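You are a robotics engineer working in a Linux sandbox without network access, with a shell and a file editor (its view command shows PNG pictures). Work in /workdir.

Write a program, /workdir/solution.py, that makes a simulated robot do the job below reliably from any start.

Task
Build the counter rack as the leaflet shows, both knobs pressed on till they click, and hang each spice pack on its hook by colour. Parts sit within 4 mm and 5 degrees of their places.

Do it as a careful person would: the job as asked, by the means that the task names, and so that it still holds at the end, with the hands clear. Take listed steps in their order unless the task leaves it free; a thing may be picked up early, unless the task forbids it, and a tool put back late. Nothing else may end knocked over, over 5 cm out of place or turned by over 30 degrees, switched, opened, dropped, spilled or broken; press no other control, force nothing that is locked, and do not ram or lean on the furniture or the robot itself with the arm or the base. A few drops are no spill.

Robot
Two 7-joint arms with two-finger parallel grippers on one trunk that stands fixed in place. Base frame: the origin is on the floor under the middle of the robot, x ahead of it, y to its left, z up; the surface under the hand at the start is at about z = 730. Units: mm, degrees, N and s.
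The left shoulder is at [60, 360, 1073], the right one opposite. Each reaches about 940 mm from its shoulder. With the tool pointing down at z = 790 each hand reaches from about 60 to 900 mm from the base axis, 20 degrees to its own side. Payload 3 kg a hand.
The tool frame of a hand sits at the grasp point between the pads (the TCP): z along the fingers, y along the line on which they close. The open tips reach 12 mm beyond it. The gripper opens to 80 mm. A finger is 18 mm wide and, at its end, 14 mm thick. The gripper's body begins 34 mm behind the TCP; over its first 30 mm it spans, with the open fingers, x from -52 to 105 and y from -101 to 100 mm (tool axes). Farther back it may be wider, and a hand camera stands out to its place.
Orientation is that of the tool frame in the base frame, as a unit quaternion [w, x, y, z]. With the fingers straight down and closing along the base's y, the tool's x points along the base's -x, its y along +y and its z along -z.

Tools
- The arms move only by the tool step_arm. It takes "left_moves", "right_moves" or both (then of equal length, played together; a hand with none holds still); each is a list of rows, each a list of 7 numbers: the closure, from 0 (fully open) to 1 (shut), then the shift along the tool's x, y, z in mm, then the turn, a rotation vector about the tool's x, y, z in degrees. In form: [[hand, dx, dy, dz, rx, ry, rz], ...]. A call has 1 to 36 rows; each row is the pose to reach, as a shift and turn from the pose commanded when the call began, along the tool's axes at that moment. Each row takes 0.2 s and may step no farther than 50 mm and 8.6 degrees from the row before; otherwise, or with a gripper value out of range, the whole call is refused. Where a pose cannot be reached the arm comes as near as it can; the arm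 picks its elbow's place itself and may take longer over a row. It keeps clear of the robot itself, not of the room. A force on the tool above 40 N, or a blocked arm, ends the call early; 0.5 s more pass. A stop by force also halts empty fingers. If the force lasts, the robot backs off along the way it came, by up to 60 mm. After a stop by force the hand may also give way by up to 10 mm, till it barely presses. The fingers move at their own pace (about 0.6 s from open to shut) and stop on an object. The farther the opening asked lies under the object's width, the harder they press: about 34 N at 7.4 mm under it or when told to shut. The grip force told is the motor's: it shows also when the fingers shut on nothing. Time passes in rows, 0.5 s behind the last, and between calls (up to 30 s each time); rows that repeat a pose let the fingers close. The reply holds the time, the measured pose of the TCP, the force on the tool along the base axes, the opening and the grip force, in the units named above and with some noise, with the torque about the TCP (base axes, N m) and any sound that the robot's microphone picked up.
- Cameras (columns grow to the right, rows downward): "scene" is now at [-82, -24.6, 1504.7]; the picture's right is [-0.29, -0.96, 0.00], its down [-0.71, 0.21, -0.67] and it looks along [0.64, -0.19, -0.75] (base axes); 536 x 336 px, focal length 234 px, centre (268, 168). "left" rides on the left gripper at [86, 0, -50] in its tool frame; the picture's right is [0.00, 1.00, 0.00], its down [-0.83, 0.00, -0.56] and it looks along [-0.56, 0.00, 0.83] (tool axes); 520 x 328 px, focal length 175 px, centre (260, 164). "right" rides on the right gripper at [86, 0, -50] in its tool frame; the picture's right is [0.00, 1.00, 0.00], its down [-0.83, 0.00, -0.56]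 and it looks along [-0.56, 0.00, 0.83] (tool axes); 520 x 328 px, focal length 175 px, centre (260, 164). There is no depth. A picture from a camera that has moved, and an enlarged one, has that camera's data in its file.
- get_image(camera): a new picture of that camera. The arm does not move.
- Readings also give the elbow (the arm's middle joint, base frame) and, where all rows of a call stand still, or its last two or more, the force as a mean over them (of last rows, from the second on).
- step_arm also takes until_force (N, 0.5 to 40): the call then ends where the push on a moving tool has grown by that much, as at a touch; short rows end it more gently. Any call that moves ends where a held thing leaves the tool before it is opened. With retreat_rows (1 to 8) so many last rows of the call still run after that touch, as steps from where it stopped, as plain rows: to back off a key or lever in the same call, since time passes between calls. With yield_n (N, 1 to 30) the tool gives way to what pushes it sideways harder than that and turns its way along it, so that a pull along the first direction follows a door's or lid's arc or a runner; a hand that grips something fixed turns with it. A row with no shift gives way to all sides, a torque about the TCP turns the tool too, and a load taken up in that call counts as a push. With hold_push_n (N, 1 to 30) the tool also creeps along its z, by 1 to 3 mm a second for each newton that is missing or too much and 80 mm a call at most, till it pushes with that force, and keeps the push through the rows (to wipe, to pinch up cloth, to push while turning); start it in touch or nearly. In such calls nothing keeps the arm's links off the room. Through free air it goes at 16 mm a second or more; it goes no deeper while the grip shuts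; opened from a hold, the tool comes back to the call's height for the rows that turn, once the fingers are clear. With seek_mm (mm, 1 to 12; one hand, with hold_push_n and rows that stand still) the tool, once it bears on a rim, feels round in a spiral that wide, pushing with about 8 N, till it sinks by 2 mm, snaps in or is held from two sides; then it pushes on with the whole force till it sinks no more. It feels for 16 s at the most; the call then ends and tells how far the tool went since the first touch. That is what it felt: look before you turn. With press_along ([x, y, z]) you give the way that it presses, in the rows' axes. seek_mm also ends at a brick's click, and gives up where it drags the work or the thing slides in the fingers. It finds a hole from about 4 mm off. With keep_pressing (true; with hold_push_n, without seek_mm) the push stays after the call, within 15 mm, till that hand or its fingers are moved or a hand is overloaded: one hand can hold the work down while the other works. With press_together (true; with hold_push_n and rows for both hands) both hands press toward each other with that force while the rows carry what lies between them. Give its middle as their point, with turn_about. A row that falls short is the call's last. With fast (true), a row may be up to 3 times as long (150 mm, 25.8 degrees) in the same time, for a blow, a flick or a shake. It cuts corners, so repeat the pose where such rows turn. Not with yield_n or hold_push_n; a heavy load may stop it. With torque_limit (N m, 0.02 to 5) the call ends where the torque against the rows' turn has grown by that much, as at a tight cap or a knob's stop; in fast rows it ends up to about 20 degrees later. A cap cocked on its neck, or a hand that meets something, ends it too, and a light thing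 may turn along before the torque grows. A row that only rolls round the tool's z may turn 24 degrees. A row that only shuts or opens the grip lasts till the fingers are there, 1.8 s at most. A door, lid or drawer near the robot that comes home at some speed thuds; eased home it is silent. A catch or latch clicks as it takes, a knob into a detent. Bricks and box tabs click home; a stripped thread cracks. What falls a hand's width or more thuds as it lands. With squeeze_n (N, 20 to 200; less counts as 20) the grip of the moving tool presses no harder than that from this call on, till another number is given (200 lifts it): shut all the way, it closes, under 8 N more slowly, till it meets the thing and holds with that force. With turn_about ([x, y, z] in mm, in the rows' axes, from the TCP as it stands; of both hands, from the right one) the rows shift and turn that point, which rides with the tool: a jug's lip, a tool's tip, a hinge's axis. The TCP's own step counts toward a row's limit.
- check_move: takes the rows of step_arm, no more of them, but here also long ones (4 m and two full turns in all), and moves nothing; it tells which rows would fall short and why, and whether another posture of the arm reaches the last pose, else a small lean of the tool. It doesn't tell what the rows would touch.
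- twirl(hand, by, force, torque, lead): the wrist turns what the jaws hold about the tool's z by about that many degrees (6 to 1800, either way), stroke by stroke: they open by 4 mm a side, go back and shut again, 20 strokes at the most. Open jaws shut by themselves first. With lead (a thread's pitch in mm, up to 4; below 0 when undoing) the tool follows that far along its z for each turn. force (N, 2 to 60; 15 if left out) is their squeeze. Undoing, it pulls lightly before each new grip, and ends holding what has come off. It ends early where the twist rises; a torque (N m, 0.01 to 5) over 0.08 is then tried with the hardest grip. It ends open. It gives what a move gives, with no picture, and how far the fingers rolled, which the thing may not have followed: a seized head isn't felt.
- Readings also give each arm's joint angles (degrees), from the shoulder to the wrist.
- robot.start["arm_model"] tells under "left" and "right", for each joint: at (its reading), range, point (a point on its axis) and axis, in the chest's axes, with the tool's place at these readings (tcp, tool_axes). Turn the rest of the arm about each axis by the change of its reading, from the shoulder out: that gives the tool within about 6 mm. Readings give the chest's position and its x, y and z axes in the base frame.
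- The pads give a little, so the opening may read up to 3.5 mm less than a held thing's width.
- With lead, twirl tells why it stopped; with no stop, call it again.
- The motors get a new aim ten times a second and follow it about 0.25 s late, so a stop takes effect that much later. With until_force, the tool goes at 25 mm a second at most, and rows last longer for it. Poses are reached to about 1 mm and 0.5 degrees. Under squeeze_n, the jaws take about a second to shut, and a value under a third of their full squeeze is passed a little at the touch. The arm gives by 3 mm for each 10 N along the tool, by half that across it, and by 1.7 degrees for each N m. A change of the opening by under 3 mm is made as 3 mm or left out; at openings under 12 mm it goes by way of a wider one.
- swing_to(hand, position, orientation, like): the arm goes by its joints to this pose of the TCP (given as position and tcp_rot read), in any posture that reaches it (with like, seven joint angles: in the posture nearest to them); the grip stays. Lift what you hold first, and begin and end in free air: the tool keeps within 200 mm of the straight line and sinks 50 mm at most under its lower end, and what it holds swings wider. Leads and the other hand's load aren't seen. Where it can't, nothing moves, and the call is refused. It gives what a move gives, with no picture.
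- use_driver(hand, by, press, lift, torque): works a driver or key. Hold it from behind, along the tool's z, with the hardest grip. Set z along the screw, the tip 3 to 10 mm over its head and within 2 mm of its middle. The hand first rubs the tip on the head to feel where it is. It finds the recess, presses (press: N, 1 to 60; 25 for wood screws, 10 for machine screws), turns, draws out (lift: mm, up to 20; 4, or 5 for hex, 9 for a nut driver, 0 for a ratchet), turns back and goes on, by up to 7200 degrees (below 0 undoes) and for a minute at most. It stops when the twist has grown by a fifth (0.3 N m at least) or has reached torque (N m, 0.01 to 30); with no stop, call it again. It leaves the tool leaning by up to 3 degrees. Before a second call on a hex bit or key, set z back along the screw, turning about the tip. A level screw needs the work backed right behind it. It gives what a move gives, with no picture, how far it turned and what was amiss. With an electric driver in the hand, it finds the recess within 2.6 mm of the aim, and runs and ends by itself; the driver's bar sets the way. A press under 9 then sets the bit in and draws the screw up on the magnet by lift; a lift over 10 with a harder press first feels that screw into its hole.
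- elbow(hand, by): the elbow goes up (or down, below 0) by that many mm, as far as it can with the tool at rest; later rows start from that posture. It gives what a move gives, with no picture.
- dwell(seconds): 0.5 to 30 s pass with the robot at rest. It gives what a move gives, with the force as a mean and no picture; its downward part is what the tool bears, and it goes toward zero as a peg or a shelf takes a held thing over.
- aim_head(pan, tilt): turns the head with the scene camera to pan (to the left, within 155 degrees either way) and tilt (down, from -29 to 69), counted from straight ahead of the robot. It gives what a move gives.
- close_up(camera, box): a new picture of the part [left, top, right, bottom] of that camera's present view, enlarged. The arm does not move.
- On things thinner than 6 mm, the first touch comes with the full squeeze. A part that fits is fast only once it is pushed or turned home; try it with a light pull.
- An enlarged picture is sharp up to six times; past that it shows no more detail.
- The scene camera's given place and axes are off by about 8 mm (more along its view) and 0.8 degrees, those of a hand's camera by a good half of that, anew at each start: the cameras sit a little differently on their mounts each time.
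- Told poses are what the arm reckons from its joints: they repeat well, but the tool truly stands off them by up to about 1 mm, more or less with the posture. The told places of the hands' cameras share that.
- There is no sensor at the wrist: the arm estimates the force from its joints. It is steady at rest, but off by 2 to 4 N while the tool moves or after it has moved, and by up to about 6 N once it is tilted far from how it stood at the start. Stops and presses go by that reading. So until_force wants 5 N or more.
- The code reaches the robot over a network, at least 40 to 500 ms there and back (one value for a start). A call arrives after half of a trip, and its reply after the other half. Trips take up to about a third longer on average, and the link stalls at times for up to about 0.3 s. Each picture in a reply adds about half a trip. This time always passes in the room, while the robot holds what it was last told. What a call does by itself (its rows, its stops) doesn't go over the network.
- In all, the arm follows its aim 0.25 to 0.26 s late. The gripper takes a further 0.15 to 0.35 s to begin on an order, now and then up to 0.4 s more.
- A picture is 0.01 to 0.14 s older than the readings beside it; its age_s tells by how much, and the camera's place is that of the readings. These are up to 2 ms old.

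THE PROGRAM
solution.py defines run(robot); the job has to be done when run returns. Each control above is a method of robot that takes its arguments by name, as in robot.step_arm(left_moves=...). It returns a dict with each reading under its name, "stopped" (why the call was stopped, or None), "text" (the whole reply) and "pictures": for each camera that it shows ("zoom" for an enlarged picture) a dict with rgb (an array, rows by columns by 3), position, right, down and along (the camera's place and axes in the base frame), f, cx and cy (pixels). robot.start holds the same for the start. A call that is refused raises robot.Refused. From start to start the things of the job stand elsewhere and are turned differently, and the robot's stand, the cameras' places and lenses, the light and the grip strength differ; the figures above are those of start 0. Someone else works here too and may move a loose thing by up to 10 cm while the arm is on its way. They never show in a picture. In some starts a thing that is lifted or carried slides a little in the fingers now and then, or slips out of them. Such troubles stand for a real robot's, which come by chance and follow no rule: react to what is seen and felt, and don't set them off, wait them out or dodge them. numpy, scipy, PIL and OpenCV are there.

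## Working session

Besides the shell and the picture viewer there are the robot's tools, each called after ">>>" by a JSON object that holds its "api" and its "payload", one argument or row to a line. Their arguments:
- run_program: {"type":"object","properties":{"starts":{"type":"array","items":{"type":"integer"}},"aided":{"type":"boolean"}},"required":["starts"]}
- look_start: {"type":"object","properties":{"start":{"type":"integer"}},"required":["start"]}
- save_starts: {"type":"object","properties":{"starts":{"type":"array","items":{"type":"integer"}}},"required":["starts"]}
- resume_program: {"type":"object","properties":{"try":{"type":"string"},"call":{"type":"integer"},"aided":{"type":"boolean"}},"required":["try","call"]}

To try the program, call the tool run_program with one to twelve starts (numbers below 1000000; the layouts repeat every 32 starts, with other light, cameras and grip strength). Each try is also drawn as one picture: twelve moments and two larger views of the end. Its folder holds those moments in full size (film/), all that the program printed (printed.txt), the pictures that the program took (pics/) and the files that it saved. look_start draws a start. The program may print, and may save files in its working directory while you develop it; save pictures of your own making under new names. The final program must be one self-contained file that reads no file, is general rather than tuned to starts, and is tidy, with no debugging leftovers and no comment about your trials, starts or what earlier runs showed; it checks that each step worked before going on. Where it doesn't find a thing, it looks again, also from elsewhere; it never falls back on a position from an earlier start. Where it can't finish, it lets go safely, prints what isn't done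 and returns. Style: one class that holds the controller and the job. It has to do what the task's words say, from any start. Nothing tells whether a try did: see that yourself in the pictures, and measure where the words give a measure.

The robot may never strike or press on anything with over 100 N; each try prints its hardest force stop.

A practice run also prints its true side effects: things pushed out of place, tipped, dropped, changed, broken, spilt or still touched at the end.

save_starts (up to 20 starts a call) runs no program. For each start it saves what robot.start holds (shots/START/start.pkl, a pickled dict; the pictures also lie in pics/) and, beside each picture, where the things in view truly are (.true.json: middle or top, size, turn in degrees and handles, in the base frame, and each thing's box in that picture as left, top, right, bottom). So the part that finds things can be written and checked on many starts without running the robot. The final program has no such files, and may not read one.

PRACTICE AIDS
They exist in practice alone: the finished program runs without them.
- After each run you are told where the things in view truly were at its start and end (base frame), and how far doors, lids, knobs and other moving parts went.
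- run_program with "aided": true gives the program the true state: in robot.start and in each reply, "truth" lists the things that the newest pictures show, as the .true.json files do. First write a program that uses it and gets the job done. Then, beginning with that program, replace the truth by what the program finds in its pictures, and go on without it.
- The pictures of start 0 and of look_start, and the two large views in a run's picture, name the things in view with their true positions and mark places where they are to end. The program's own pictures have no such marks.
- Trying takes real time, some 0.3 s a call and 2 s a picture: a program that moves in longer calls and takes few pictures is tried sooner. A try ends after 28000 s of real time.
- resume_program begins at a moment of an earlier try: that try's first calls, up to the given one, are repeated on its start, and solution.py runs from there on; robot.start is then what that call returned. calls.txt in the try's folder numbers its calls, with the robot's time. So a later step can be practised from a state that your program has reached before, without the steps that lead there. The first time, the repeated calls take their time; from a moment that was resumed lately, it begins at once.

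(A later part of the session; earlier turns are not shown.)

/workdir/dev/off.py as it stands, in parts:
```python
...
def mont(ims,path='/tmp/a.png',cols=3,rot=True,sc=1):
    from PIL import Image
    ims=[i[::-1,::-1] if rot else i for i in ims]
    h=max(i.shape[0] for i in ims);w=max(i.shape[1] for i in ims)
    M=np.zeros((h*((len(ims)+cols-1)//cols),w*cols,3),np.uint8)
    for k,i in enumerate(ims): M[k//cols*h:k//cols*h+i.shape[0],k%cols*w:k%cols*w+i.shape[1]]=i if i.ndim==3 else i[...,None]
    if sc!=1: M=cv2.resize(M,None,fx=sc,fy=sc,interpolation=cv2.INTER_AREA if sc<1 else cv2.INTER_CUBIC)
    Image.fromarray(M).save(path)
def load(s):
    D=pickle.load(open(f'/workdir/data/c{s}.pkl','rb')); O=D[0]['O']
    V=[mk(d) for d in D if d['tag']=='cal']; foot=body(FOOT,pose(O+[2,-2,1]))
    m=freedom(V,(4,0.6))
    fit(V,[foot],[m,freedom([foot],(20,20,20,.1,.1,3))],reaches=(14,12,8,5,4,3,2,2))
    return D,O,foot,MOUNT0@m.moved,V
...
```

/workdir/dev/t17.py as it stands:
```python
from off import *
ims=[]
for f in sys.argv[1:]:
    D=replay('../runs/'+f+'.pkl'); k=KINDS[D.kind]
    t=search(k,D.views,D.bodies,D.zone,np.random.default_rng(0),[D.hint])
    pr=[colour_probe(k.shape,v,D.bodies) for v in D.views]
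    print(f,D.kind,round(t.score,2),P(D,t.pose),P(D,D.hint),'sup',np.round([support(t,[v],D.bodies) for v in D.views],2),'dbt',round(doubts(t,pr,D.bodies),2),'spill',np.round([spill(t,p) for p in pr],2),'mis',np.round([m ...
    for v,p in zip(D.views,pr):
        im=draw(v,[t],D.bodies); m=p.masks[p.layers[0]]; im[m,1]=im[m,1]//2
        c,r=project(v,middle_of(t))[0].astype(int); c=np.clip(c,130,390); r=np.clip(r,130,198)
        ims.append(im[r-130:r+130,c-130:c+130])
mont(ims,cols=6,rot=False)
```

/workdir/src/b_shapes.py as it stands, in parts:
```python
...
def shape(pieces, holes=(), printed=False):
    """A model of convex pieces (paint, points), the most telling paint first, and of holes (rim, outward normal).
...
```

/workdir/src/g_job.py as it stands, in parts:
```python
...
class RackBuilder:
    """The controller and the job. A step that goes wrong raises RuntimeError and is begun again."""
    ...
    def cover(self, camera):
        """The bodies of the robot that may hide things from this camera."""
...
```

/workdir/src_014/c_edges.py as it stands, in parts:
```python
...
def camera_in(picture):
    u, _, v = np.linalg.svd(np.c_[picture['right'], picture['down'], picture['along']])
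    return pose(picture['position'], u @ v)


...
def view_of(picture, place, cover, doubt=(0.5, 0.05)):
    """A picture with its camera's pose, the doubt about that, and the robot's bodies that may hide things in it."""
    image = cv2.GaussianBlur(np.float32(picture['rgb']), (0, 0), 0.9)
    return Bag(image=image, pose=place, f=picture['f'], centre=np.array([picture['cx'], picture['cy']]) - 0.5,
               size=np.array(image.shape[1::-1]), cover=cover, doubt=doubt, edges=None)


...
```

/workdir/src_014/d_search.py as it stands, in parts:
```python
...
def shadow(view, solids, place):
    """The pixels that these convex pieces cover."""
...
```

>>> {"api": "run_program", "payload": {
  "starts": [15,16,18,43,19,10,12,13]
}}

```text
start 15: the program ran to its end; ended at 205 s after 96 calls; force stops 0; side effects: none; picture: runs/024_start15/film.png
truly, at the start (base frame, mm): rack post middle [520.0, -15.0, 833.0], turned -90.0 degrees; rack post middle [520.0, -445.0, 833.0], turned -90.0 degrees; hook rail middle [329.0, -171.0, 757.0], turned -88.0 degrees; display hook middle [431.0, -5.0, 756.0], turned -90.0 degrees; pepper pack middle [360.0, -470.0, 802.0], turned -90.0 degrees; display hook middle [346.0, 50.0, 756.0], turned -90.0 degrees; turmeric pack middle [450.0, -470.0, 802.0], turned -90.0 degrees; display hook middle [467.0, 71.0, 745.0], turned -75.0 degrees; chilli pack middle [360.0, -558.0, 802.0], turned -90.0 degrees; display hook middle [366.0, 177.0, 745.0], turned 173.0 degrees; cinnamon pack middle [450.0, -558.0, 802.0], turned -90.0 degrees; card sign middle [555.0, -230.0, 767.0], turned -90.0 degrees; post knob middle [313.0, 13.0, 750.0], turned 42.0 degrees; counter rack leaflet middle [711.0, -257.0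, 863.0], turned -89.0 degrees; rack foot middle [447.0, -230.0, 763.0], turned -90.0 degrees; counter rack work board middle [405.0, -230.0, 753.0], turned -90.0 degrees
truly, at the end (base frame, mm): rack post middle [520.0, -15.0, 833.0], turned -90.0 degrees; rack post middle [520.0, -445.0, 833.0], turned -90.0 degrees; hook rail middle [329.0, -171.0, 757.0], turned -88.0 degrees; display hook middle [431.0, -5.0, 756.0], turned -90.0 degrees; pepper pack middle [360.0, -470.0, 802.0], turned -90.0 degrees; display hook middle [346.0, 50.0, 756.0], turned -90.0 degrees; turmeric pack middle [450.0, -470.0, 802.0], turned -90.0 degrees; display hook middle [467.0, 71.0, 745.0], turned -75.0 degrees; chilli pack middle [360.0, -558.0, 802.0], turned -90.0 degrees; display hook middle [366.0, 177.0, 745.0], turned 173.0 degrees; cinnamon pack middle [450.0, -558.0, 802.0], turned -90.0 degrees; card sign middle [554.0, -389.0, 767.0], turned -90.0 degrees; post knob middle [313.0, 13.0, 750.0], turned 42.0 degrees; post knob middle [273.0, 129.0, 750.0], turned -80.0 degrees; kitchen scale tare button middle [564.0, 395.0, 779.0], slid to -0.0 (shut 0.0, open 2.0); label card middle [550.0, 755.0, 761.0], its own corners [[516.0, 786.0, 760.0], [534.0, 711.0, 760.0], [585.0, 723.0, 760.0], [566.0, 799.0, 760.0]], 100% lying open
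truly, parts that move: kitchen scale tare button slides from 0 (shut) to 2 (open) mm: -0 at the start, -0 to -0 on the way, -0 at the end
Not done: left post, right post, rail, left knob, right knob, hook 1, hook 2, hook 3, hook 4, green pack, yellow pack, red pack, blue pack, sign (there is no free way for the hand).
429s cpu 51 laid knob r; left post: there is no free way for hand; left post: there is no free way for hand; left post: there is no free way for hand; left post: there is no free way for hand; left post: there is no free way for hand; left post: there is no free way for hand; left post: there is no free way for hand; left post: there is no free way for hand; left post: there is no free way for hand; left post: there is no free way for hand; left post: there is no free way for hand; left post: there is no free way for hand

start 16: the program ran to its end; ended at 1058 s after 631 calls; force stops 0; side effects: none; picture: runs/024_start16/film.png
truly, at the start (base frame, mm): rack post middle [570.0, -65.0, 833.0], turned -90.0 degrees; rack post middle [570.0, -495.0, 833.0], turned -90.0 degrees; hook rail middle [346.0, -280.0, 765.0], turned -90.0 degrees; display hook middle [481.0, -55.0, 756.0], turned -90.0 degrees; pepper pack middle [410.0, -520.0, 802.0], turned -90.0 degrees; display hook middle [415.0, -3.0, 752.0], turned -128.0 degrees; turmeric pack middle [500.0, -520.0, 802.0], turned -90.0 degrees; display hook middle [589.0, 64.0, 745.0], turned -162.0 degrees; chilli pack middle [410.0, -608.0, 802.0], turned -90.0 degrees; display hook middle [431.0, 120.0, 745.0], turned -37.0 degrees; cinnamon pack middle [500.0, -608.0, 802.0], turned -90.0 degrees; card sign middle [605.0, -280.0, 767.0], turned -90.0 degrees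; post knob middle [378.0, -96.0, 750.0], turned 98.0 degrees; post knob middle [305.0, -483.0, 750.0], turned -93.0 degrees; rack foot middle [497.0, -280.0, 763.0], turned -90.0 degrees; counter rack work board middle [455.0, -280.0, 753.0], turned -90.0 degrees
truly, at the end (base frame, mm): rack post middle [526.0, -140.0, 837.0], turned -91.0 degrees; rack post middle [525.0, -420.0, 837.0], turned 77.0 degrees; hook rail middle [526.0, -279.0, 921.0], turned -90.0 degrees; display hook middle [481.0, -55.0, 756.0], turned -90.0 degrees; pepper pack middle [410.0, -520.0, 802.0], turned -90.0 degrees; display hook middle [415.0, -3.0, 752.0], turned -128.0 degrees; turmeric pack middle [500.0, -520.0, 802.0], turned -90.0 degrees; display hook middle [589.0, 64.0, 745.0], turned -162.0 degrees; chilli pack middle [410.0, -608.0, 802.0], turned -90.0 degrees; display hook middle [431.0, 120.0, 745.0], turned -37.0 degrees; cinnamon pack middle [500.0, -608.0, 802.0], turned -90.0 degrees; card sign middle [605.0, -437.0, 767.0], turned -90.0 degrees; post knob middle [526.0, -140.0, 930.0], turned 139.0 degrees; label card middle [600.0, 705.0, 761.0], its own corners [[566.0, 736.0, 760.0], [584.0, 661.0, 760.0], [635.0, 673.0, 760.0], [616.0, 749.0, 760.0]], 100% lying open
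truly, parts that move: kitchen scale tare button slides from 0 (shut) to 2 (open) mm: -0 at the start, -0 to -0 on the way, -0 at the end
Not done: right knob, hook 1, hook 2, hook 3, hook 4, green pack, yellow pack, red pack, blue pack, sign (the part is no longer where it was seen).
1682s cpu 180 right knob: part is not where it was seen; short; right knob: part is no longer where it was seen; right knob: part is no longer where it was seen; right knob: part is no longer where it was seen; right knob: part is no longer where it was seen; right knob: part is no longer where it was seen; right knob: part is not where it was seen; right knob: part is not where it was seen; right knob: part is not where it was seen; right knob: there is no free way for hand; right knob: part is no longer where it was seen; right knob: part is no longer where it was seen

start 18: the program ran to its end; ended at 858 s after 570 calls; force stops 0; side effects: none; picture: runs/024_start18/film.png
truly, at the start (base frame, mm): rack post middle [620.0, -15.0, 833.0], turned -90.0 degrees; rack post middle [620.0, -445.0, 833.0], turned -90.0 degrees; hook rail middle [396.0, -230.0, 765.0], turned -90.0 degrees; display hook middle [495.0, -32.0, 745.0], turned -95.0 degrees; pepper pack middle [460.0, -470.0, 802.0], turned -90.0 degrees; display hook middle [463.0, 39.0, 753.0], turned -168.0 degrees; turmeric pack middle [550.0, -470.0, 802.0], turned -90.0 degrees; display hook middle [561.0, 69.0, 745.0], turned 48.0 degrees; chilli pack middle [460.0, -558.0, 802.0], turned -90.0 degrees; display hook middle [485.0, 142.0, 745.0], turned -144.0 degrees; cinnamon pack middle [550.0, -558.0, 802.0], turned -90.0 degrees; card sign middle [655.0, -230.0, 767.0], turned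 -90.0 degrees; post knob middle [437.0, -99.0, 750.0], turned 35.0 degrees; post knob middle [329.0, -483.0, 750.0], turned -156.0 degrees; rack foot middle [547.0, -230.0, 763.0], turned -90.0 degrees; counter rack work board middle [505.0, -230.0, 753.0], turned -90.0 degrees
truly, at the end (base frame, mm): rack post middle [575.0, -90.0, 837.0], turned 52.0 degrees; rack post middle [575.0, -370.0, 837.0], turned 84.0 degrees; hook rail middle [574.0, -231.0, 921.0], turned -90.0 degrees; display hook middle [544.0, -135.0, 918.0], turned -90.0 degrees; pepper pack middle [541.0, -135.0, 871.0], turned -89.0 degrees; display hook middle [544.0, -199.0, 918.0], turned -90.0 degrees; turmeric pack middle [540.0, -199.0, 871.0], turned -90.0 degrees; display hook middle [544.0, -263.0, 918.0], turned -90.0 degrees; chilli pack middle [540.0, -264.0, 871.0], turned -90.0 degrees; display hook middle [544.0, -327.0, 918.0], turned -90.0 degrees; cinnamon pack middle [541.0, -327.0, 871.0], turned -90.0 degrees; card sign middle [581.0, -230.0, 948.0], turned -90.0 degrees; post knob middle [574.0, -90.0, 930.0], turned 62.0 degrees; post knob middle [575.0, -370.0, 930.0], turned -25.0 degrees
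truly, parts that move: kitchen scale tare button slides from 0 (shut) to 2 (open) mm: -0 at the start, -0 to -0 on the way, -0 at the end
The rack is built and the packs hang on it.
1565s cpu 123 right knob: part is not where it was seen; right knob: part is not where it was seen; right knob: part is not where it was seen

start 43: the program ran to its end; ended at 750 s after 481 calls; force stops 0; side effects: none; picture: runs/024_start43/film.png
truly, at the start (base frame, mm): rack post middle [620.0, -15.0, 833.0], turned -90.0 degrees; rack post middle [620.0, -445.0, 833.0], turned -90.0 degrees; hook rail middle [334.0, -427.0, 757.0], turned 91.0 degrees; display hook middle [531.0, -5.0, 756.0], turned -90.0 degrees; pepper pack middle [460.0, -470.0, 802.0], turned -90.0 degrees; display hook middle [446.0, 50.0, 756.0], turned -90.0 degrees; turmeric pack middle [550.0, -470.0, 802.0], turned -90.0 degrees; display hook middle [571.0, 76.0, 745.0], turned -96.0 degrees; chilli pack middle [460.0, -558.0, 802.0], turned -90.0 degrees; display hook middle [540.0, 153.0, 745.0], turned 159.0 degrees; cinnamon pack middle [550.0, -558.0, 802.0], turned -90.0 degrees; card sign middle [655.0, -230.0, 767.0], turned -90.0 degrees; post knob middle [351.0, -66.0, 750.0], turned 173.0 degrees; post knob middle [439.0, -390.0, 750.0], turned -49.0 degrees; rack foot middle [548.0, -230.0, 763.0], turned -90.0 degrees; counter rack work board middle [505.0, -230.0, 753.0], turned -90.0 degrees
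truly, at the end (base frame, mm): rack post middle [574.0, -90.0, 838.0], turned -78.0 degrees; rack post middle [574.0, -370.0, 838.0], turned 57.0 degrees; hook rail middle [572.0, -230.0, 921.0], turned -90.0 degrees; display hook middle [542.0, -134.0, 918.0], turned -90.0 degrees; pepper pack middle [538.0, -134.0, 870.0], turned -90.0 degrees; display hook middle [542.0, -197.0, 918.0], turned -90.0 degrees; turmeric pack middle [538.0, -197.0, 870.0], turned -90.0 degrees; display hook middle [542.0, -261.0, 918.0], turned -90.0 degrees; chilli pack middle [539.0, -260.0, 870.0], turned -90.0 degrees; display hook middle [542.0, -326.0, 918.0], turned -90.0 degrees; cinnamon pack middle [538.0, -325.0, 870.0], turned -91.0 degrees; card sign middle [578.0, -229.0, 948.0], turned -90.0 degrees; post knob middle [572.0, -90.0, 930.0], turned -138.0 degrees; post knob middle [572.0, -370.0, 930.0], turned -93.0 degrees; film stand work board middle [915.0, -410.0, 1431.0], turned -90.0 degrees
truly, parts that move: kitchen scale tare button slides from 0 (shut) to 2 (open) mm: -0 at the start, -0 to -0 on the way, -0 at the end
Traceback (most recent call last):
  File "solution.py", line 1901, in run
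    try: s.build()
         ~~~~~~~^^
  File "solution.py", line 1736, in build
    step()
    ~~~~^^
  File "solution.py", line 1784, in <lambda>
    old = getattr(RackBuilder, name); setattr(RackBuilder, name, lambda self, *a, **k: f(old, self, *a, **k))
                                                                                       ~^^^^^^^^^^^^^^^^^^^^
  File "solution.py", line 1880, in _step
    if len(_S.events) > MAXEV: raise KeyError('too many events')
                               ^^^^^^^^^^^^^^^^^^^^^^^^^^^^^^^^^
KeyError: 'too many events'

1406s cpu 98 right knob: there is no free way for hand; sign: sign does not sit right; review: there is no free way for hand; review: there is no free way for hand; review: there is no free way for hand; review: there is no free way for hand; review: there is no free way for hand; review: there is no free way for hand; review: there is no free way for hand; review: there is no free way for hand; review: there is no free way for hand; review: there is no free way for hand; review: there is no free way for hand

start 19: the program ran to its end; ended at 693 s after 477 calls; force stops 0; side effects: none; picture: runs/024_start19/film.png
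truly, at the start (base frame, mm): rack post middle [670.0, -115.0, 833.0], turned -90.0 degrees; rack post middle [670.0, -545.0, 833.0], turned -90.0 degrees; hook rail middle [384.0, -281.0, 757.0], turned -86.0 degrees; display hook middle [574.0, -113.0, 753.0], turned 89.0 degrees; pepper pack middle [510.0, -570.0, 802.0], turned -90.0 degrees; display hook middle [496.0, -50.0, 756.0], turned -90.0 degrees; turmeric pack middle [600.0, -570.0, 802.0], turned -90.0 degrees; display hook middle [596.0, -11.0, 745.0], turned 92.0 degrees; chilli pack middle [510.0, -658.0, 802.0], turned -90.0 degrees; display hook middle [489.0, 20.0, 745.0], turned 25.0 degrees; cinnamon pack middle [600.0, -658.0, 802.0], turned -90.0 degrees; card sign middle [705.0, -330.0, 767.0], turned -90.0 degrees; post knob middle [461.0, -208.0, 750.0], turned 42.0 degrees; post knob middle [428.0, -470.0, 750.0], turned -106.0 degrees; kitchen scale tare button middle [714.0, 295.0, 779.0], slid to -0.0 (shut 0.0, open 2.0); rack foot middle [598.0, -330.0, 763.0], turned -90.0 degrees
truly, at the end (base frame, mm): rack post middle [625.0, -190.0, 837.0], turned 16.0 degrees; rack post middle [625.0, -470.0, 837.0], turned 56.0 degrees; hook rail middle [626.0, -330.0, 921.0], turned -90.0 degrees; display hook middle [595.0, -234.0, 918.0], turned -90.0 degrees; pepper pack middle [591.0, -233.0, 871.0], turned -90.0 degrees; display hook middle [595.0, -298.0, 918.0], turned -90.0 degrees; turmeric pack middle [592.0, -298.0, 871.0], turned -90.0 degrees; display hook middle [595.0, -362.0, 918.0], turned -90.0 degrees; chilli pack middle [592.0, -361.0, 871.0], turned -90.0 degrees; display hook middle [595.0, -426.0, 918.0], turned -90.0 degrees; cinnamon pack middle [593.0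, -426.0, 871.0], turned -90.0 degrees; card sign middle [632.0, -330.0, 948.0], turned -90.0 degrees; post knob middle [625.0, -190.0, 930.0], turned 67.0 degrees; post knob middle [625.0, -470.0, 930.0], turned 10.0 degrees
truly, parts that move: kitchen scale tare button slides from 0 (shut) to 2 (open) mm: -0 at the start, -0 to -0 on the way, -0 at the end
The rack is built and the packs hang on it.
1355s cpu 97 miss hook

start 10: the program ran to its end; ended at 722 s after 359 calls; force stops 0; side effects: none; picture: runs/024_start10/film.png
truly, at the start (base frame, mm): rack post middle [720.0, -115.0, 833.0], turned -90.0 degrees; rack post middle [720.0, -545.0, 833.0], turned -90.0 degrees; hook rail middle [539.0, -348.0, 757.0], turned 80.0 degrees; display hook middle [675.0, -101.0, 748.0], turned 87.0 degrees; pepper pack middle [560.0, -570.0, 802.0], turned -90.0 degrees; display hook middle [528.0, -60.0, 745.0], turned 29.0 degrees; turmeric pack middle [650.0, -570.0, 802.0], turned -90.0 degrees; display hook middle [666.0, -28.0, 745.0], turned -79.0 degrees; chilli pack middle [560.0, -658.0, 802.0], turned -90.0 degrees; display hook middle [605.0, 60.0, 745.0], turned -146.0 degrees; cinnamon pack middle [650.0, -658.0, 802.0], turned -90.0 degrees; card sign middle [755.0, -330.0, 767.0], turned -90.0 degrees; post knob middle [457.0, -95.0, 750.0], turned 41.0 degrees; post knob middle [477.0, -605.0, 750.0], turned -2.0 degrees; kitchen scale tare button middle [764.0, 295.0, 779.0], slid to -0.0 (shut 0.0, open 2.0); counter rack work board middle [605.0, -330.0, 753.0], turned -90.0 degrees
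truly, at the end (base frame, mm): rack post middle [676.0, -190.0, 837.0], turned -83.0 degrees; rack post middle [675.0, -470.0, 837.0], turned -26.0 degrees; hook rail middle [677.0, -330.0, 921.0], turned -90.0 degrees; display hook middle [675.0, -101.0, 748.0], turned 88.0 degrees; pepper pack middle [560.0, -570.0, 802.0], turned -90.0 degrees; display hook middle [647.0, -297.0, 920.0], turned -90.0 degrees; turmeric pack middle [650.0, -570.0, 802.0], turned -90.0 degrees; display hook middle [647.0, -234.0, 920.0], turned -90.0 degrees; chilli pack middle [560.0, -658.0, 802.0], turned -90.0 degrees; display hook middle [647.0, -361.0, 920.0], turned -90.0 degrees; cinnamon pack middle [650.0, -658.0, 802.0], turned -90.0 degrees; card sign middle [755.0, -487.0, 767.0], turned -90.0 degrees; post knob middle [675.0, -470.0, 930.0], turned 59.0 degrees; post knob middle [676.0, -190.0, 930.0], turned 104.0 degrees
truly, parts that move: kitchen scale tare button slides from 0 (shut) to 2 (open) mm: -0 at the start, -0 to -0 on the way, -0 at the end
Not done: hook 4, green pack, yellow pack, red pack, blue pack, sign (the hand cannot get at the part).
1190s cpu 105 miss post; hook 4: hand cannot get at part; hook 4: hand cannot get at part; hook 4: hand cannot get at part; hook 4: hand cannot get at part; hook 4: hand cannot get at part; hook 4: hand cannot get at part; hook 4: hand cannot get at part; hook 4: hand cannot get at part; hook 4: hand cannot get at part; hook 4: hand cannot get at part; hook 4: hand cannot get at part; hook 4: hand cannot get at part

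start 12: the program ran to its end; ended at 757 s after 504 calls; force stops 0; side effects: none; picture: runs/024_start12/film.png
truly, at the start (base frame, mm): rack post middle [770.0, -165.0, 833.0], turned -90.0 degrees; rack post middle [770.0, -595.0, 833.0], turned -90.0 degrees; hook rail middle [518.0, -383.0, 763.0], turned 101.0 degrees; display hook middle [681.0, -155.0, 756.0], turned -90.0 degrees; pepper pack middle [610.0, -620.0, 802.0], turned -90.0 degrees; display hook middle [609.0, -153.0, 745.0], turned -11.0 degrees; turmeric pack middle [700.0, -620.0, 802.0], turned -90.0 degrees; display hook middle [690.0, -92.0, 745.0], turned 3.0 degrees; chilli pack middle [610.0, -708.0, 802.0], turned -90.0 degrees; display hook middle [574.0, -10.0, 745.0], turned 150.0 degrees; cinnamon pack middle [700.0, -708.0, 802.0], turned -90.0 degrees; card sign middle [805.0, -380.0, 767.0], turned -90.0 degrees; post knob middle [502.0, -165.0, 750.0], turned 64.0 degrees; post knob middle [479.0, -647.0, 750.0], turned -69.0 degrees
truly, at the end (base frame, mm): rack post middle [725.0, -240.0, 837.0], turned 45.0 degrees; rack post middle [725.0, -520.0, 837.0], turned -20.0 degrees; hook rail middle [725.0, -380.0, 921.0], turned -90.0 degrees; display hook middle [694.0, -284.0, 918.0], turned -90.0 degrees; pepper pack middle [691.0, -283.0, 871.0], turned -91.0 degrees; display hook middle [694.0, -412.0, 918.0], turned -90.0 degrees; turmeric pack middle [692.0, -348.0, 871.0], turned -90.0 degrees; display hook middle [694.0, -347.0, 918.0], turned -90.0 degrees; chilli pack middle [691.0, -412.0, 871.0], turned -91.0 degrees; display hook middle [694.0, -476.0, 918.0], turned -90.0 degrees; cinnamon pack middle [691.0, -476.0, 871.0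], turned -91.0 degrees; card sign middle [732.0, -380.0, 948.0], turned -90.0 degrees; post knob middle [725.0, -240.0, 930.0], turned 116.0 degrees; post knob middle [724.0, -520.0, 930.0], turned -4.0 degrees
truly, parts that move: kitchen scale tare button slides from 0 (shut) to 2 (open) mm: -0 at the start, -0 to -0 on the way, -0 at the end
The rack is built and the packs hang on it.
1499s cpu 104 miss hook; miss hook

start 13: the program ran to its end; ended at 694 s after 470 calls; force stops 0; side effects: none; picture: runs/024_start13/film.png
truly, at the start (base frame, mm): rack post middle [720.0, -65.0, 833.0], turned -90.0 degrees; rack post middle [720.0, -495.0, 833.0], turned -90.0 degrees; hook rail middle [540.0, -304.0, 757.0], turned -80.0 degrees; display hook middle [631.0, -55.0, 756.0], turned -90.0 degrees; pepper pack middle [560.0, -520.0, 802.0], turned -90.0 degrees; display hook middle [563.0, -5.0, 753.0], turned -169.0 degrees; turmeric pack middle [650.0, -520.0, 802.0], turned -90.0 degrees; display hook middle [632.0, -4.0, 745.0], turned 35.0 degrees; chilli pack middle [560.0, -608.0, 802.0], turned -90.0 degrees; display hook middle [568.0, 75.0, 753.0], turned -50.0 degrees; cinnamon pack middle [650.0, -608.0, 802.0], turned -90.0 degrees; card sign middle [755.0, -280.0, 767.0], turned -90.0 degrees; post knob middle [454.0, -70.0, 750.0], turned 82.0 degrees; post knob middle [463.0, -382.0, 750.0], turned 144.0 degrees; counter rack work board middle [605.0, -280.0, 753.0], turned -90.0 degrees; rack foot middle [647.0, -280.0, 763.0], turned -90.0 degrees
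truly, at the end (base frame, mm): rack post middle [675.0, -140.0, 837.0], turned -80.0 degrees; rack post middle [675.0, -420.0, 837.0], turned -66.0 degrees; hook rail middle [675.0, -280.0, 921.0], turned -90.0 degrees; display hook middle [645.0, -185.0, 918.0], turned -90.0 degrees; pepper pack middle [641.0, -184.0, 871.0], turned -91.0 degrees; display hook middle [645.0, -248.0, 918.0], turned -90.0 degrees; turmeric pack middle [641.0, -248.0, 871.0], turned -90.0 degrees; display hook middle [645.0, -312.0, 918.0], turned -90.0 degrees; chilli pack middle [642.0, -312.0, 871.0], turned -90.0 degrees; display hook middle [645.0, -376.0, 918.0], turned -90.0 degrees; cinnamon pack middle [642.0, -376.0, 871.0], turned -90.0 degrees; card sign middle [682.0, -281.0, 948.0], turned -90.0 degrees; post knob middle [674.0, -140.0, 930.0], turned 123.0 degrees; post knob middle [675.0, -420.0, 930.0], turned -158.0 degrees
truly, parts that move: kitchen scale tare button slides from 0 (shut) to 2 (open) mm: -0 at the start, -0 to -0 on the way, -0 at the end
The rack is built and the packs hang on it.
1298s cpu 104
```

```bash
cd /workdir; sed -n '/===== draw_out_knob/,$p' runs/024_start15/log.txt | head -16 | cut -c1-200; echo; grep -B6 -m1 "no free way" runs/024_start43/log.txt | cut -c1-200; echo; sed -n '/===== sign/,$p' runs/024_start43/log.txt | head -24 | cut -c1-200; echo;  sed -n '/===== hook 4/,$p' runs/024_start10/log.txt | head -12 | cut -c1-200
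```

```text
 273 c61 ===== draw_out_knob
 288 c67   search knob 0.93 [-173.6 -140.5  -0.8][116.1  0.1 -0. ]
 288 c67 locate d006 knob
 300 c67 plan lay 155 12.2s right w 20 [-170.3 -138.2   15.6] y35 l[-17.  25.] 38 112 -> [-172.5  362.6   16.9] y45 l[-20.  20.] 30 37
 317 c68     travel [-158.5 -130.    40.4] y35 l[-17.  25.] [2.8 0.4] [-99. -18. 117. 167.  12.  34. -32.] [  6.   7.  -0. 166. -25.  36.  -5.] 
 320 c70   measure d007 0.96 [] 2 free [ 0.3 -0.5  0.  -0.2  0.1 -1.7] base 
 326 c73   grip 19.4 [-1.1, 1.3, 0.1] [-111.  -24.  132.  167.   22.   29.  -36.]
 378 c77     travel [-172.5  362.6   41.9] y45 l[-20.  20.] [1.  0.3] [-71. -57. 127. 102.  50.  80. -12.] [ 64.  38.   0. 106.  10.  63.  12.] 
 389 c80 ===== left post
 391 c81 TROUBLE RuntimeError('there is no free way for the hand')
 394 c82 ===== left post
 394 c82 TROUBLE RuntimeError('there is no free way for the hand')
 396 c83 ===== left post
 397 c83 TROUBLE RuntimeError('there is no free way for the hand')
 399 c84 ===== left post
 401 c85 TROUBLE RuntimeError('there is no free way for the hand')

 616 c175   measure d026 0.93 [] 2 free [-1.6 -0.9  1.9 -0.4  0.1 -4.4] base [ 0.   0.7 -0.1 -0.   0.1 -0.1]
 616 c175   offset left knob 0.35 [-0.3  0.4 -1.3  0.   0.5 -0.4]
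 616 c175 ===== right knob
 630 c180   search knob 0.93 [-109.1 -159.7  -0.2][107.6 -0.2  0.1]
 630 c180 locate d027 knob
 635 c180 plan seat 82 4.2s right w 20 [-110.8 -158.7   17.1] y149 l[ -8. -13.] 38 46 -> [  26.9 -138.3  198.1] y106 l[-14.  -4.] 30 31
 635 c180 TROUBLE RuntimeError('there is no free way for the hand')

1291 c437 ===== sign
1303 c442   search sign 0.76 [ 106.6 -157.4  -0.8][0.2 0.4 0.3]
1303 c442 locate d075 sign
1303 c442 plan seat 81 0.5s right w 2 [ 107.1 -192.6   53. ] y90 l[0. 0.] 20 39 -> [ 36.7 -35.1 233.6] y90 l[ 0. -0.] 12 6
1312 c445   measure d076 0.90 [] 2 free [ 0.1 -0.1  0.  -0.3 -0.1  0. ] base 
1318 c447   grip 1.9 [-0.6, 0.4, 0.2] [-16.  35.  10. 115. -11.  32. -89.]
1330 c450   measure d077 0.89 [89, 88, 64] 2 hand [ 1.2 -0.2 -0.4  0.3  0.4  0. ] base [-4.2 -0.2  0.3  0.  -0.   0.1]
1340 c455   measure d078 0.85 [85, 85, 62] 2 hand [-1.   0.  -0.1 -0.3 -0.  -0.1] base [-3.9 -0.1  0.6  0.  -0.1 -0.1]
1359 c458   press True 10.0 from [ 1.8 -0.  24.5] to [ 1.4  0.4 -0.5] [-0.5, 1.2, 11.7]
1369 c462   measure d079 0.87 [] 2 free [-2.4  0.5 -0.6  0.1 -5.9 -0.2] base [-4.2  0.3  0.  -0.  -0.2 -0. ]
1369 c462   offset sign 1.27 [-2.6  0.4 -0.4 -0.1 -6.4 -0. ]
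1386 c469   measure d080 0.87 [] 4 free [-3.8  0.6  0.1  0.2  0.5 -0.1] base [-4.   0.5  0.5  0.  -0.1  0. ]
1386 c469   offset sign 1.17 [-2.5  0.5 -0.8  0.1 -5.8 -0.1]
1386 c469 TROUBLE RuntimeError('the sign does not sit right')
1388 c470 ===== review
1388 c470 TROUBLE RuntimeError('there is no free way for the hand')
1390 c471 ===== review
1390 c471 TROUBLE RuntimeError('there is no free way for the hand')
1392 c472 ===== review
1392 c472 TROUBLE RuntimeError('there is no free way for the hand')
1393 c473 ===== review
1393 c473 TROUBLE RuntimeError('there is no free way for the hand')
1395 c474 ===== review
1395 c474 TROUBLE RuntimeError('there is no free way for the hand')

 976 c286 ===== hook 4
 990 c291   search hook 0.55 [ 17.6 251.9  8.5][111.4  0.3 95.3]
 990 c291 locate d047 hook
 990 c291 plan seat inf 0.5s
 991 c291 plan lay inf 0.8s
 991 c291 TROUBLE RuntimeError('the hand cannot get at the part')
 997 c292 ===== hook 4
1010 c297   search hook 0.62 [ 18.5 251.3  7.9][111.6  0.3 90.5]
1010 c297 locate d048 hook
1010 c297 plan seat inf 0.3s
1011 c297 plan lay inf 0.3s
1011 c297 TROUBLE RuntimeError('the hand cannot get at the part')
```

```bash
cd /workdir && grep -E "knob|survey|TROUBLE" runs/024_start18/log.txt | head -40 | cut -c1-150; echo; grep -E "knob|survey|TROUBLE" runs/024_start16/log.txt | head -36 | cut -c1-150
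```

```text
 171 c44   search knob 0.44 [-145.5 -146.7  5.5][ 76.9  25.7 -118. ]
 173 c44   search knob 0.86 [-108.7 131.3  -0.2][118.8  3.7 -5.4]
 175 c44   search knob 0.88 [-115.7 131.9  1.4][-9.8 32.  2.6]
 177 c44   search knob 0.48 [-156.2 -136.6  4.2][ 42.6 60.3 128.4]
 179 c44   search knob 0.28 [-153.7 -154.7  -0.2][140.  68.8 32.8]
 181 c44   search knob 0.36 [-82.5 280.  -2.8][-80.  24.5 -35.5]
 183 c44 survey d003 [-45. 290.  20.] missing ['knob']
 520 c141 ===== left knob
 531 c146   search knob 0.93 [-110.8 130.7  -1.1][-31.8  0.2 -0.3]
 531 c146 locate d021 knob
 600 c166   offset left knob 0.20 [ 0.2 -0.5 -0.6 -0.1 -0.7 -0.4]
 600 c166 ===== right knob
 642 c182   search knob 0.38 [-80.6 280.7 -3.6][-91.1 16.1 -29.5]
 652 c187   search knob 0.20 [-74.3 288.4  8.5][ 0.1 -66.  90.7]
 652 c187 locate d026 knob
 652 c187 survey d029 [-45. 290.  20.] missing ['knob']
 662 c192 survey d030 [-160.  200.   20.] missing ['knob']
 677 c198 survey d031 [ 50. 200.  20.] missing ['knob']
 692 c204 survey d032 [-160.  400.   20.] missing ['knob']
 711 c211   search knob 0.24 [-79.6 335.9 -1.8][121.4 -11.7 26. ]
 712 c211 survey d033 [ 50. 400.  20.] missing ['knob']
 726 c217 survey d034 [-160.    0.   20.] missing ['knob']
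 737 c222 survey d035 [50.  0. 20.] missing ['knob']
 747 c227   search knob 0.84 [-218.7 -252.8  -1.5][-148.3  -0.8  -2.6]
 747 c227 survey d036 [-160. -200.   20.] missing []
 757 c232   search knob 0.27 [-218.8 -252.8  -1.1][-149.6  -0.4  -0.2]
 757 c232 locate d037 knob
 757 c232   lose knob [-218.7 -252.8  -1.5][-148.3  -0.8  -2.6]
 757 c232 TROUBLE RuntimeError('the part is not where it was seen')
 759 c233 ===== right knob
 769 c238   search knob 0.85 [-218.3 -253.1  -0.8][-32.2  0.4  0.3]
 769 c238 survey d038 [-218.4 -253.1   20. ] missing []
 778 c243   search knob 0.26 [-219. -252.6  -1.9][-28.3  0.  -0.3]
 778 c243 locate d039 knob
 778 c243   lose knob [-218.3 -253.1  -0.8][-32.2  0.4  0.3]
 778 c243 TROUBLE RuntimeError('the part is not where it was seen')
 780 c244 ===== right knob
 788 c249   search knob 0.83 [-219.1 -252.8  -0.8][71.7 -1.  1.4]
 788 c249 survey d040 [-218.3 -253.2   20. ] missing []
 798 c254   search knob 0.25 [-219.1 -253.4  -1. ][64.7 0.1 0.1]

 185 c46   search knob 0.82 [-117.7 184.4  -0.6][-166.2  6.7  2.1]
 187 c46   search knob 0.90 [-120.3 184.   0.5][-4.2 5.  0.9]
 189 c46   search knob 0.22 [-70.4 335.6 -0.4][-80.3 10.4 51.5]
 190 c46 survey d003 [-45. 290.  20.] missing ['knob']
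 507 c133 ===== left knob
 517 c138   search knob 0.88 [-120.1 183.8  -0.8][-6.3 0.1 -0. ]
 517 c138 locate d021 knob
 601 c162   offset left knob 0.27 [-0.5 -0.2 -0.9  0.   0.8  0.2]
 601 c162 ===== right knob
 642 c178   search knob 0.49 [-74.9 326.6  8.3][177.7 -22.2 91.4]
 652 c183 locate d026 knob
 653 c183 survey d029 [-45. 290.  20.] missing ['knob']
 663 c188 survey d030 [-160.  200.   20.] missing ['knob']
 675 c193   search knob 0.20 [ 17.3 279.6  2. ][109.3 38.9 -61.8]
 675 c193 survey d031 [ 50. 200.  20.] missing ['knob']
 690 c198 survey d032 [-160.  400.   20.] missing ['knob']
 699 c203   search knob 0.40 [ 7.1 287.9  1.6][-118.9  42.6 -39.7]
 709 c208   search knob 0.40 [ 18.3 279.5  1.2][-42.3 -60.2 40.3]
 709 c208 locate d033 knob
 709 c208 survey d034 [ 50. 400.  20.] missing []
 719 c213   search knob 0.33 [ 17.8 279.7  1. ][-52.9 -53.1 52.9]
 719 c213 locate d035 knob
 719 c213   lose knob [ 18.3 279.5  1.2][-42.3 -60.2 40.3]
 719 c213 TROUBLE RuntimeError('the part is not where it was seen')
 721 c214 ===== right knob
 728 c219   search knob 0.37 [-78.9 337.4  1.4][-75.8 21.5 -29.6]
 737 c224 locate d036 knob
 737 c224 survey d037 [  9.5 279.1  20. ] missing ['knob']
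 768 c239   search knob 0.44 [-196. -199.8  19.1][112.7 32.5 169.8]
 770 c239   search knob 0.24 [-71.7 339.5 13.7][ 88.6  38.9 -160.4]
 786 c245   search knob 0.93 [-193.1 -203.2  -0.8][28. -0.1 -0.3]
 786 c245 locate d038 knob
 786 c245 survey d041 [-45. 290.  20.] missing []
 796 c250   search knob 0.67 [-192.4 -202.6  -0.4][-61.6  0.3 -0.1]
 796 c250 locate d042 knob
 811 c253   lose knob [-192.1 -202.9  -0.3][-59.6  0.9 -1.9]
```

```bash
cd /workdir/dev && python t17.py 024_start18/d037 024_start18/d039 024_start16/d042 024_start16/d033 024_start10/d047 024_start10/d048 | cut -c1-200; cd ..; sed -n '/c250 locate/,$p' runs/024_start16/log.txt | grep -E "plan|measure|travel|TROUBLE" | head -24 | cut -c1-190
```

```text
024_start18/d037 knob 0.28 [-218.9 -252.7   -1.4][60.1  0.   0.3] [-218.7 -252.8   -1.5][-148.3   -0.8   -2.6] sup [0.07 0.72 0.37] dbt 0.38 spill [0.   0.11 0.  ] mis [1.   0.06 0.12]
024_start18/d039 knob 0.26 [-219.1 -252.5   -2.2][96.6  0.5  0.2] [-218.3 -253.1   -0.8][-32.2   0.4   0.3] sup [0.   0.89 0.86] dbt 0.37 spill [0.   0.07 0.  ] mis [1.   0.03 0.09]
024_start16/d042 knob 0.67 [-192.3 -202.6   -0.4][-80.6   0.2  -0.1] [-193.1 -203.2   -0.8][28.  -0.1 -0.3] sup [0.46 0.97 0.75] dbt 0.14 spill [0. 0. 0.] mis [0.41 0.06 0.07]
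024_start16/d033 knob 0.33 [ 18.4 279.4   1.5][110.   36.6 -61.8] [  7.1 287.9   1.6][-118.9   42.6  -39.7] sup [0.49 0.83 0.75] dbt 0.5 spill [0.   0.   0.04] mis [0.42 0.27 0.21]
024_start10/d047 hook 0.54 [ 17.6 252.    8.5][111.4   0.2  95. ] [ 18.4 251.5   9.2][111.6   1.9  91.5] sup [0.6  0.59 0.76] dbt 0.12 spill [0. 0. 0.] mis [0.11 0.15 0.18]
024_start10/d048 hook 0.62 [ 18.5 251.3   7.8][111.6   0.3  90.5] [ 17.6 251.9   8.5][111.4   0.3  95.3] sup [0.67 0.42 0.48] dbt 0.1 spill [0. 0. 0.] mis [0.07 0.21 0.12]
 802 c250 plan seat 99 6.5s right w 20 [-190.3 -203.2   16.8] y-16 l[ 4. 15.] 38 63 -> [  26.7 -138.4  198.2] y109 l[-14.  -5.] 30 31
 811 c253   measure d043 0.47 [] 2 free [ 0.6 -0.2  0.  -0.4  1.8  2.1] base 
 811 c253 TROUBLE RuntimeError('the part is no longer where it was seen')
 872 c280 plan seat 101 6.1s right w 20 [-190.9 -202.8   16.6] y-5 l[ 2. 15.] 38 65 -> [  26.7 -138.4  198.2] y109 l[-14.  -5.] 30 31
 884 c284   measure d049 0.45 [] 2 free [ 0.1 -0.3 -0.  -0.6 -2.1  0.8] base 
 884 c284 TROUBLE RuntimeError('the part is no longer where it was seen')
 946 c312 plan seat 100 5.3s right w 20 [-190.9 -203.    16.6] y-4 l[ 1. 15.] 38 64 -> [  26.7 -138.4  198.2] y109 l[-14.  -5.] 30 31
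 959 c316   measure d055 0.46 [] 2 free [ 0.4 -0.2  0.  -0.7 -2.6  0.3] base 
 959 c316 TROUBLE RuntimeError('the part is no longer where it was seen')
1026 c343 plan seat 101 5.1s right w 20 [-191.3 -203.1   17. ] y-16 l[ 4. 14.] 38 65 -> [  26.7 -138.4  198.2] y109 l[-14.  -5.] 30 31
1040 c347   measure d061 0.48 [] 2 free [ 0.7 -0.5  0.  -1.1 -2.2  0.3] base 
1040 c347 TROUBLE RuntimeError('the part is no longer where it was seen')
1109 c374 plan seat 101 4.0s right w 20 [-190.  -202.8   16.2] y-4 l[ 1. 15.] 38 65 -> [  26.7 -138.4  198.2] y109 l[-14.  -5.] 30 31
1117 c375     travel [-183.  -203.3   42.7] y-4 l[ 1. 15.] [3.6 0.4] [-62.   8.  33. 165. -28.  24.   2.] [-26.   7.  -0. 166. -15.  21.  -8.] 
1119 c377   measure d067 0.45 [] 2 free [-0.2  0.3 -0.  -0.7  0.4 -0.8] base 
1119 c377 TROUBLE RuntimeError('the part is no longer where it was seen')
1267 c443 TROUBLE RuntimeError('the part is not where it was seen')
1289 c454 TROUBLE RuntimeError('the part is not where it was seen')
1431 c524 TROUBLE RuntimeError('the part is not where it was seen')
1529 c572 TROUBLE RuntimeError('there is no free way for the hand')
1581 c594 plan seat 101 4.4s right w 20 [-190.3 -202.9   16.3] y-10 l[ 3. 14.] 38 65 -> [  26.7 -138.4  198.2] y109 l[-14.  -5.] 30 31
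1592 c597   measure d109 0.46 [] 2 free [-0.1 -0.5 -0.  -1.4 -1.8 -0.1] base 
1592 c597 TROUBLE RuntimeError('the part is no longer where it was seen')
1660 c625 plan seat 99 4.5s right w 20 [-191.1 -203.7   17.2] y-13 l[ 4. 15.] 38 63 -> [  26.7 -138.4  198.2] y109 l[-14.  -5.] 30 31
```

View /tmp/a.png

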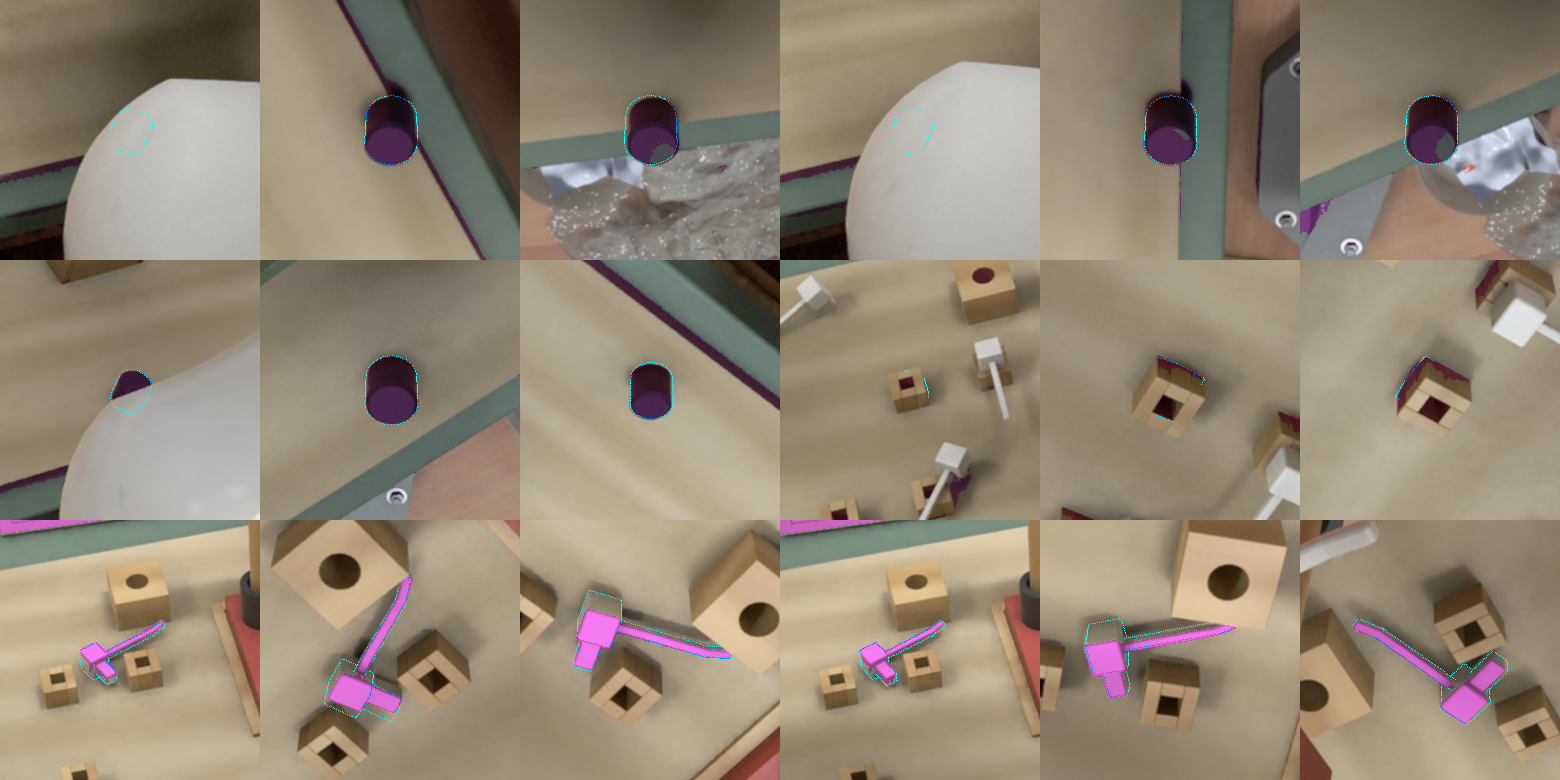

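```bash
cd /workdir && grep -n -A4 "^def rounded" src/*.py; for r in 016_start0 022_start11 022_start2 014_start3; do echo == $r; grep -B5 -A7 -m1 "slipped" runs/$r/log.txt | cut -c1-170; done; cd dev; cat > t21.py <<'EOF'
from off import *
import types
ims=[]
for n in (0,3,7,9,12,15):
    st=pickle.load(open(f'../shots/{n}/start.pkl','rb'))
    s=RackBuilder(Bag(start=st)); p=st['pictures']['scene']; v=view_of(p,camera_in(p),[],(1,1))
    im=np.array(p['rgb']); m=np.zeros(im.shape[:2],bool)
    for t in s.cover('scene'): m|=shadow(v,t.shape.solids,t.pose)
    m=cv2.erode(np.uint8(m),np.ones((5,5)))>0
    im[m,2]=im[m,2]//2; ims.append(im)
mont(ims,rot=False)
EOF
python t21.py
```

```text
src/b_shapes.py:20:def rounded(points, radius):
src/b_shapes.py-21-    ways = box(*[(-1, 0, 1)] * 3)
src/b_shapes.py-22-    return (points[:, None] + radius * unit(ways)).reshape(-1, 3)
src/b_shapes.py-23-
src/b_shapes.py-24-
== 016_start0
 917 c439 plan seat 48 0.2s right w 2.4 [   1.7 -258.3  125. ] y90 l[ 0. -1.] 20.4 8 -> [ -3.5  12.7 195.4] y90 l[0. 0.] 12.4 40
 921 c442   measure d081 0.76 [] 2 free [-0.4 -0.5  0.1  0.1  0.4 -0.8] base 
 925 c445   grip 1.6 [0.1, 0.2, 1.4] [ -23.   15.    2.  133.   -1.   32. -110.]
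 927 c446   lose turmeric [  0.9 -239.4  48.3][-0. -0.  0.2]
 927 c446     step_arm  stopped in row 4 (right hand): the held thing left the tool; the comma  [-0.2, -0.8, 0.5] [   0.8 -258.8  173.3] y90 l[ 0. -0.]
 927 c446 TROUBLE RuntimeError('the part slipped out of the fingers')
 928 c447 ===== review
 950 c456   measure d082 0.91 [] 4 free [-1.9  0.1 -0.5  0.7  1.   1.5] base [-1.3 -0.1  0.3  0.1 -0.4  0. ]
 950 c456   offset left knob 0.41 [ 0.1  0.  -1.7  0.1  0.3 -0.3]
 950 c456   measure d083 0.95 [] 4 free [-1.7 -0.3 -0.   0.4 -0.3 -2.2] base [-1.5 -0.5 -0.2  0.2 -0.1  0. ]
 950 c456   offset right knob 0.25 [ 0.  -0.2 -1.  -0.7  0.6  0.3]
 950 c456   measure d084 0.86 [] 4 free [-2.5  0.1  0.1  0.2  0.2 -0.4] base [-1.7 -0.1  0.1  0.1 -0.1  0. ]
 950 c456   offset hook 2 0.19 [-0.6  0.  -0.2 -0.9 -0.2 -0.3]
== 022_start11
1074 c366 plan seat 71 0.4s right w 2.4 [ -88.2 -258.4  124.4] y90 l[-0. -0.] 20.4 8 -> [ -3.6  76.5 195.3] y90 l[-0.  0.] 12.4 62
1081 c369   measure d057 0.75 [] 2 free [-0.9  0.1  0.   0.5  0.8 -0. ] base 
1088 c374   grip 1.8 [0.8, -2.0, 0.8] [ -17.    3.   -1.  152.    1.   26. -108.]
1091 c375   lose pepper [ -89.1 -239.  51.4][-179.9  -0.6  -0.4]
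1091 c375     step_arm  stopped in row 4 (right hand): the held thing left the tool; the comma  [0.3, -1.1, 0.7] [ -87.9 -258.8  176.3] y90 l[0. 1.]
1091 c375 TROUBLE RuntimeError('the part slipped out of the fingers')
1092 c376 ===== review
1120 c385   measure d058 0.95 [] 4 free [ 0.   0.7  0.  -0.1  0.5 -0.3] base [ 0.2  0.4 -0.1  0.1 -0.1  0.1]
1120 c385   offset left knob 0.22 [-0.1 -0.3 -0.8  0.1  0.8 -0.4]
1121 c385   measure d059 0.94 [] 4 free [ 0.1  0.6 -0.  -1.  -1.   2.4] base [ 0.3  0.3 -0.4  0.   0.2  0.1]
1121 c385   offset right knob 0.22 [ 0.3  0.4 -0.7  0.5 -0.9 -0.2]
1121 c385   measure d060 0.87 [] 4 free [-0.2  0.3 -0.2 -0.2 -0.4 -0.2] base [-0.3  0.3 -0.2  0.  -0.1  0.1]
1121 c385   offset hook 1 0.38 [ 0.3 -0.  -0.3 -1.8 -0.5  0.2]
== 022_start2
 430 c125 plan seat 65 1.0s right w 28 [-127.   -40.3   19.4] y80 l[15.  1.] 46 42 -> [ 27.5  -2.1 179.7] y90 l[15.  0.] 38 18
 437 c128   measure d017 0.88 [] 2 free [-0.6 -0.7 -0.2 -0.   0.  -0. ] base 
 444 c131   grip 27.5 [-0.8, -1.3, -1.0] [   0.   22.   -0.  146.   48.   20. -126.]
 449 c132   lose rail [-128.  -39.3 157.9][-9.7 3.6 -1.3]
 449 c132     step_arm  stopped in row 9 (right hand): the held thing left the tool; the comma  [1.3, 0.4, -0.8] [-128.3  -41.4  157.7] y80 l[14.  1.]
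 449 c132 TROUBLE RuntimeError('the part slipped out of the fingers')
 451 c133 ===== review
 473 c141   measure d018 0.81 [] 4 free [-1.   0.3  1.  -0.  -0.   0.2] base [-0.3  0.2  0.5  0.1 -0.   0. ]
 473 c141   offset left post 0.08 [ 0.2 -0.2  0.2  0.1 -0.1  0.3]
 474 c141   measure d019 0.84 [] 4 free [-0.5  0.1  0.1  0.2  0.3  0. ] base [-0.3  0.1  0.1  0.1 -0.   0. ]
 474 c141   offset right post 0.04 [ 0.  -0.1 -0.2 -0.1 -0.  -0.1]
 474 c141 ===== rail
 486 c146   search rail 0.81 [-115.6 -41.6  15.6][-6. -0.6 0. ]
== 014_start3
```

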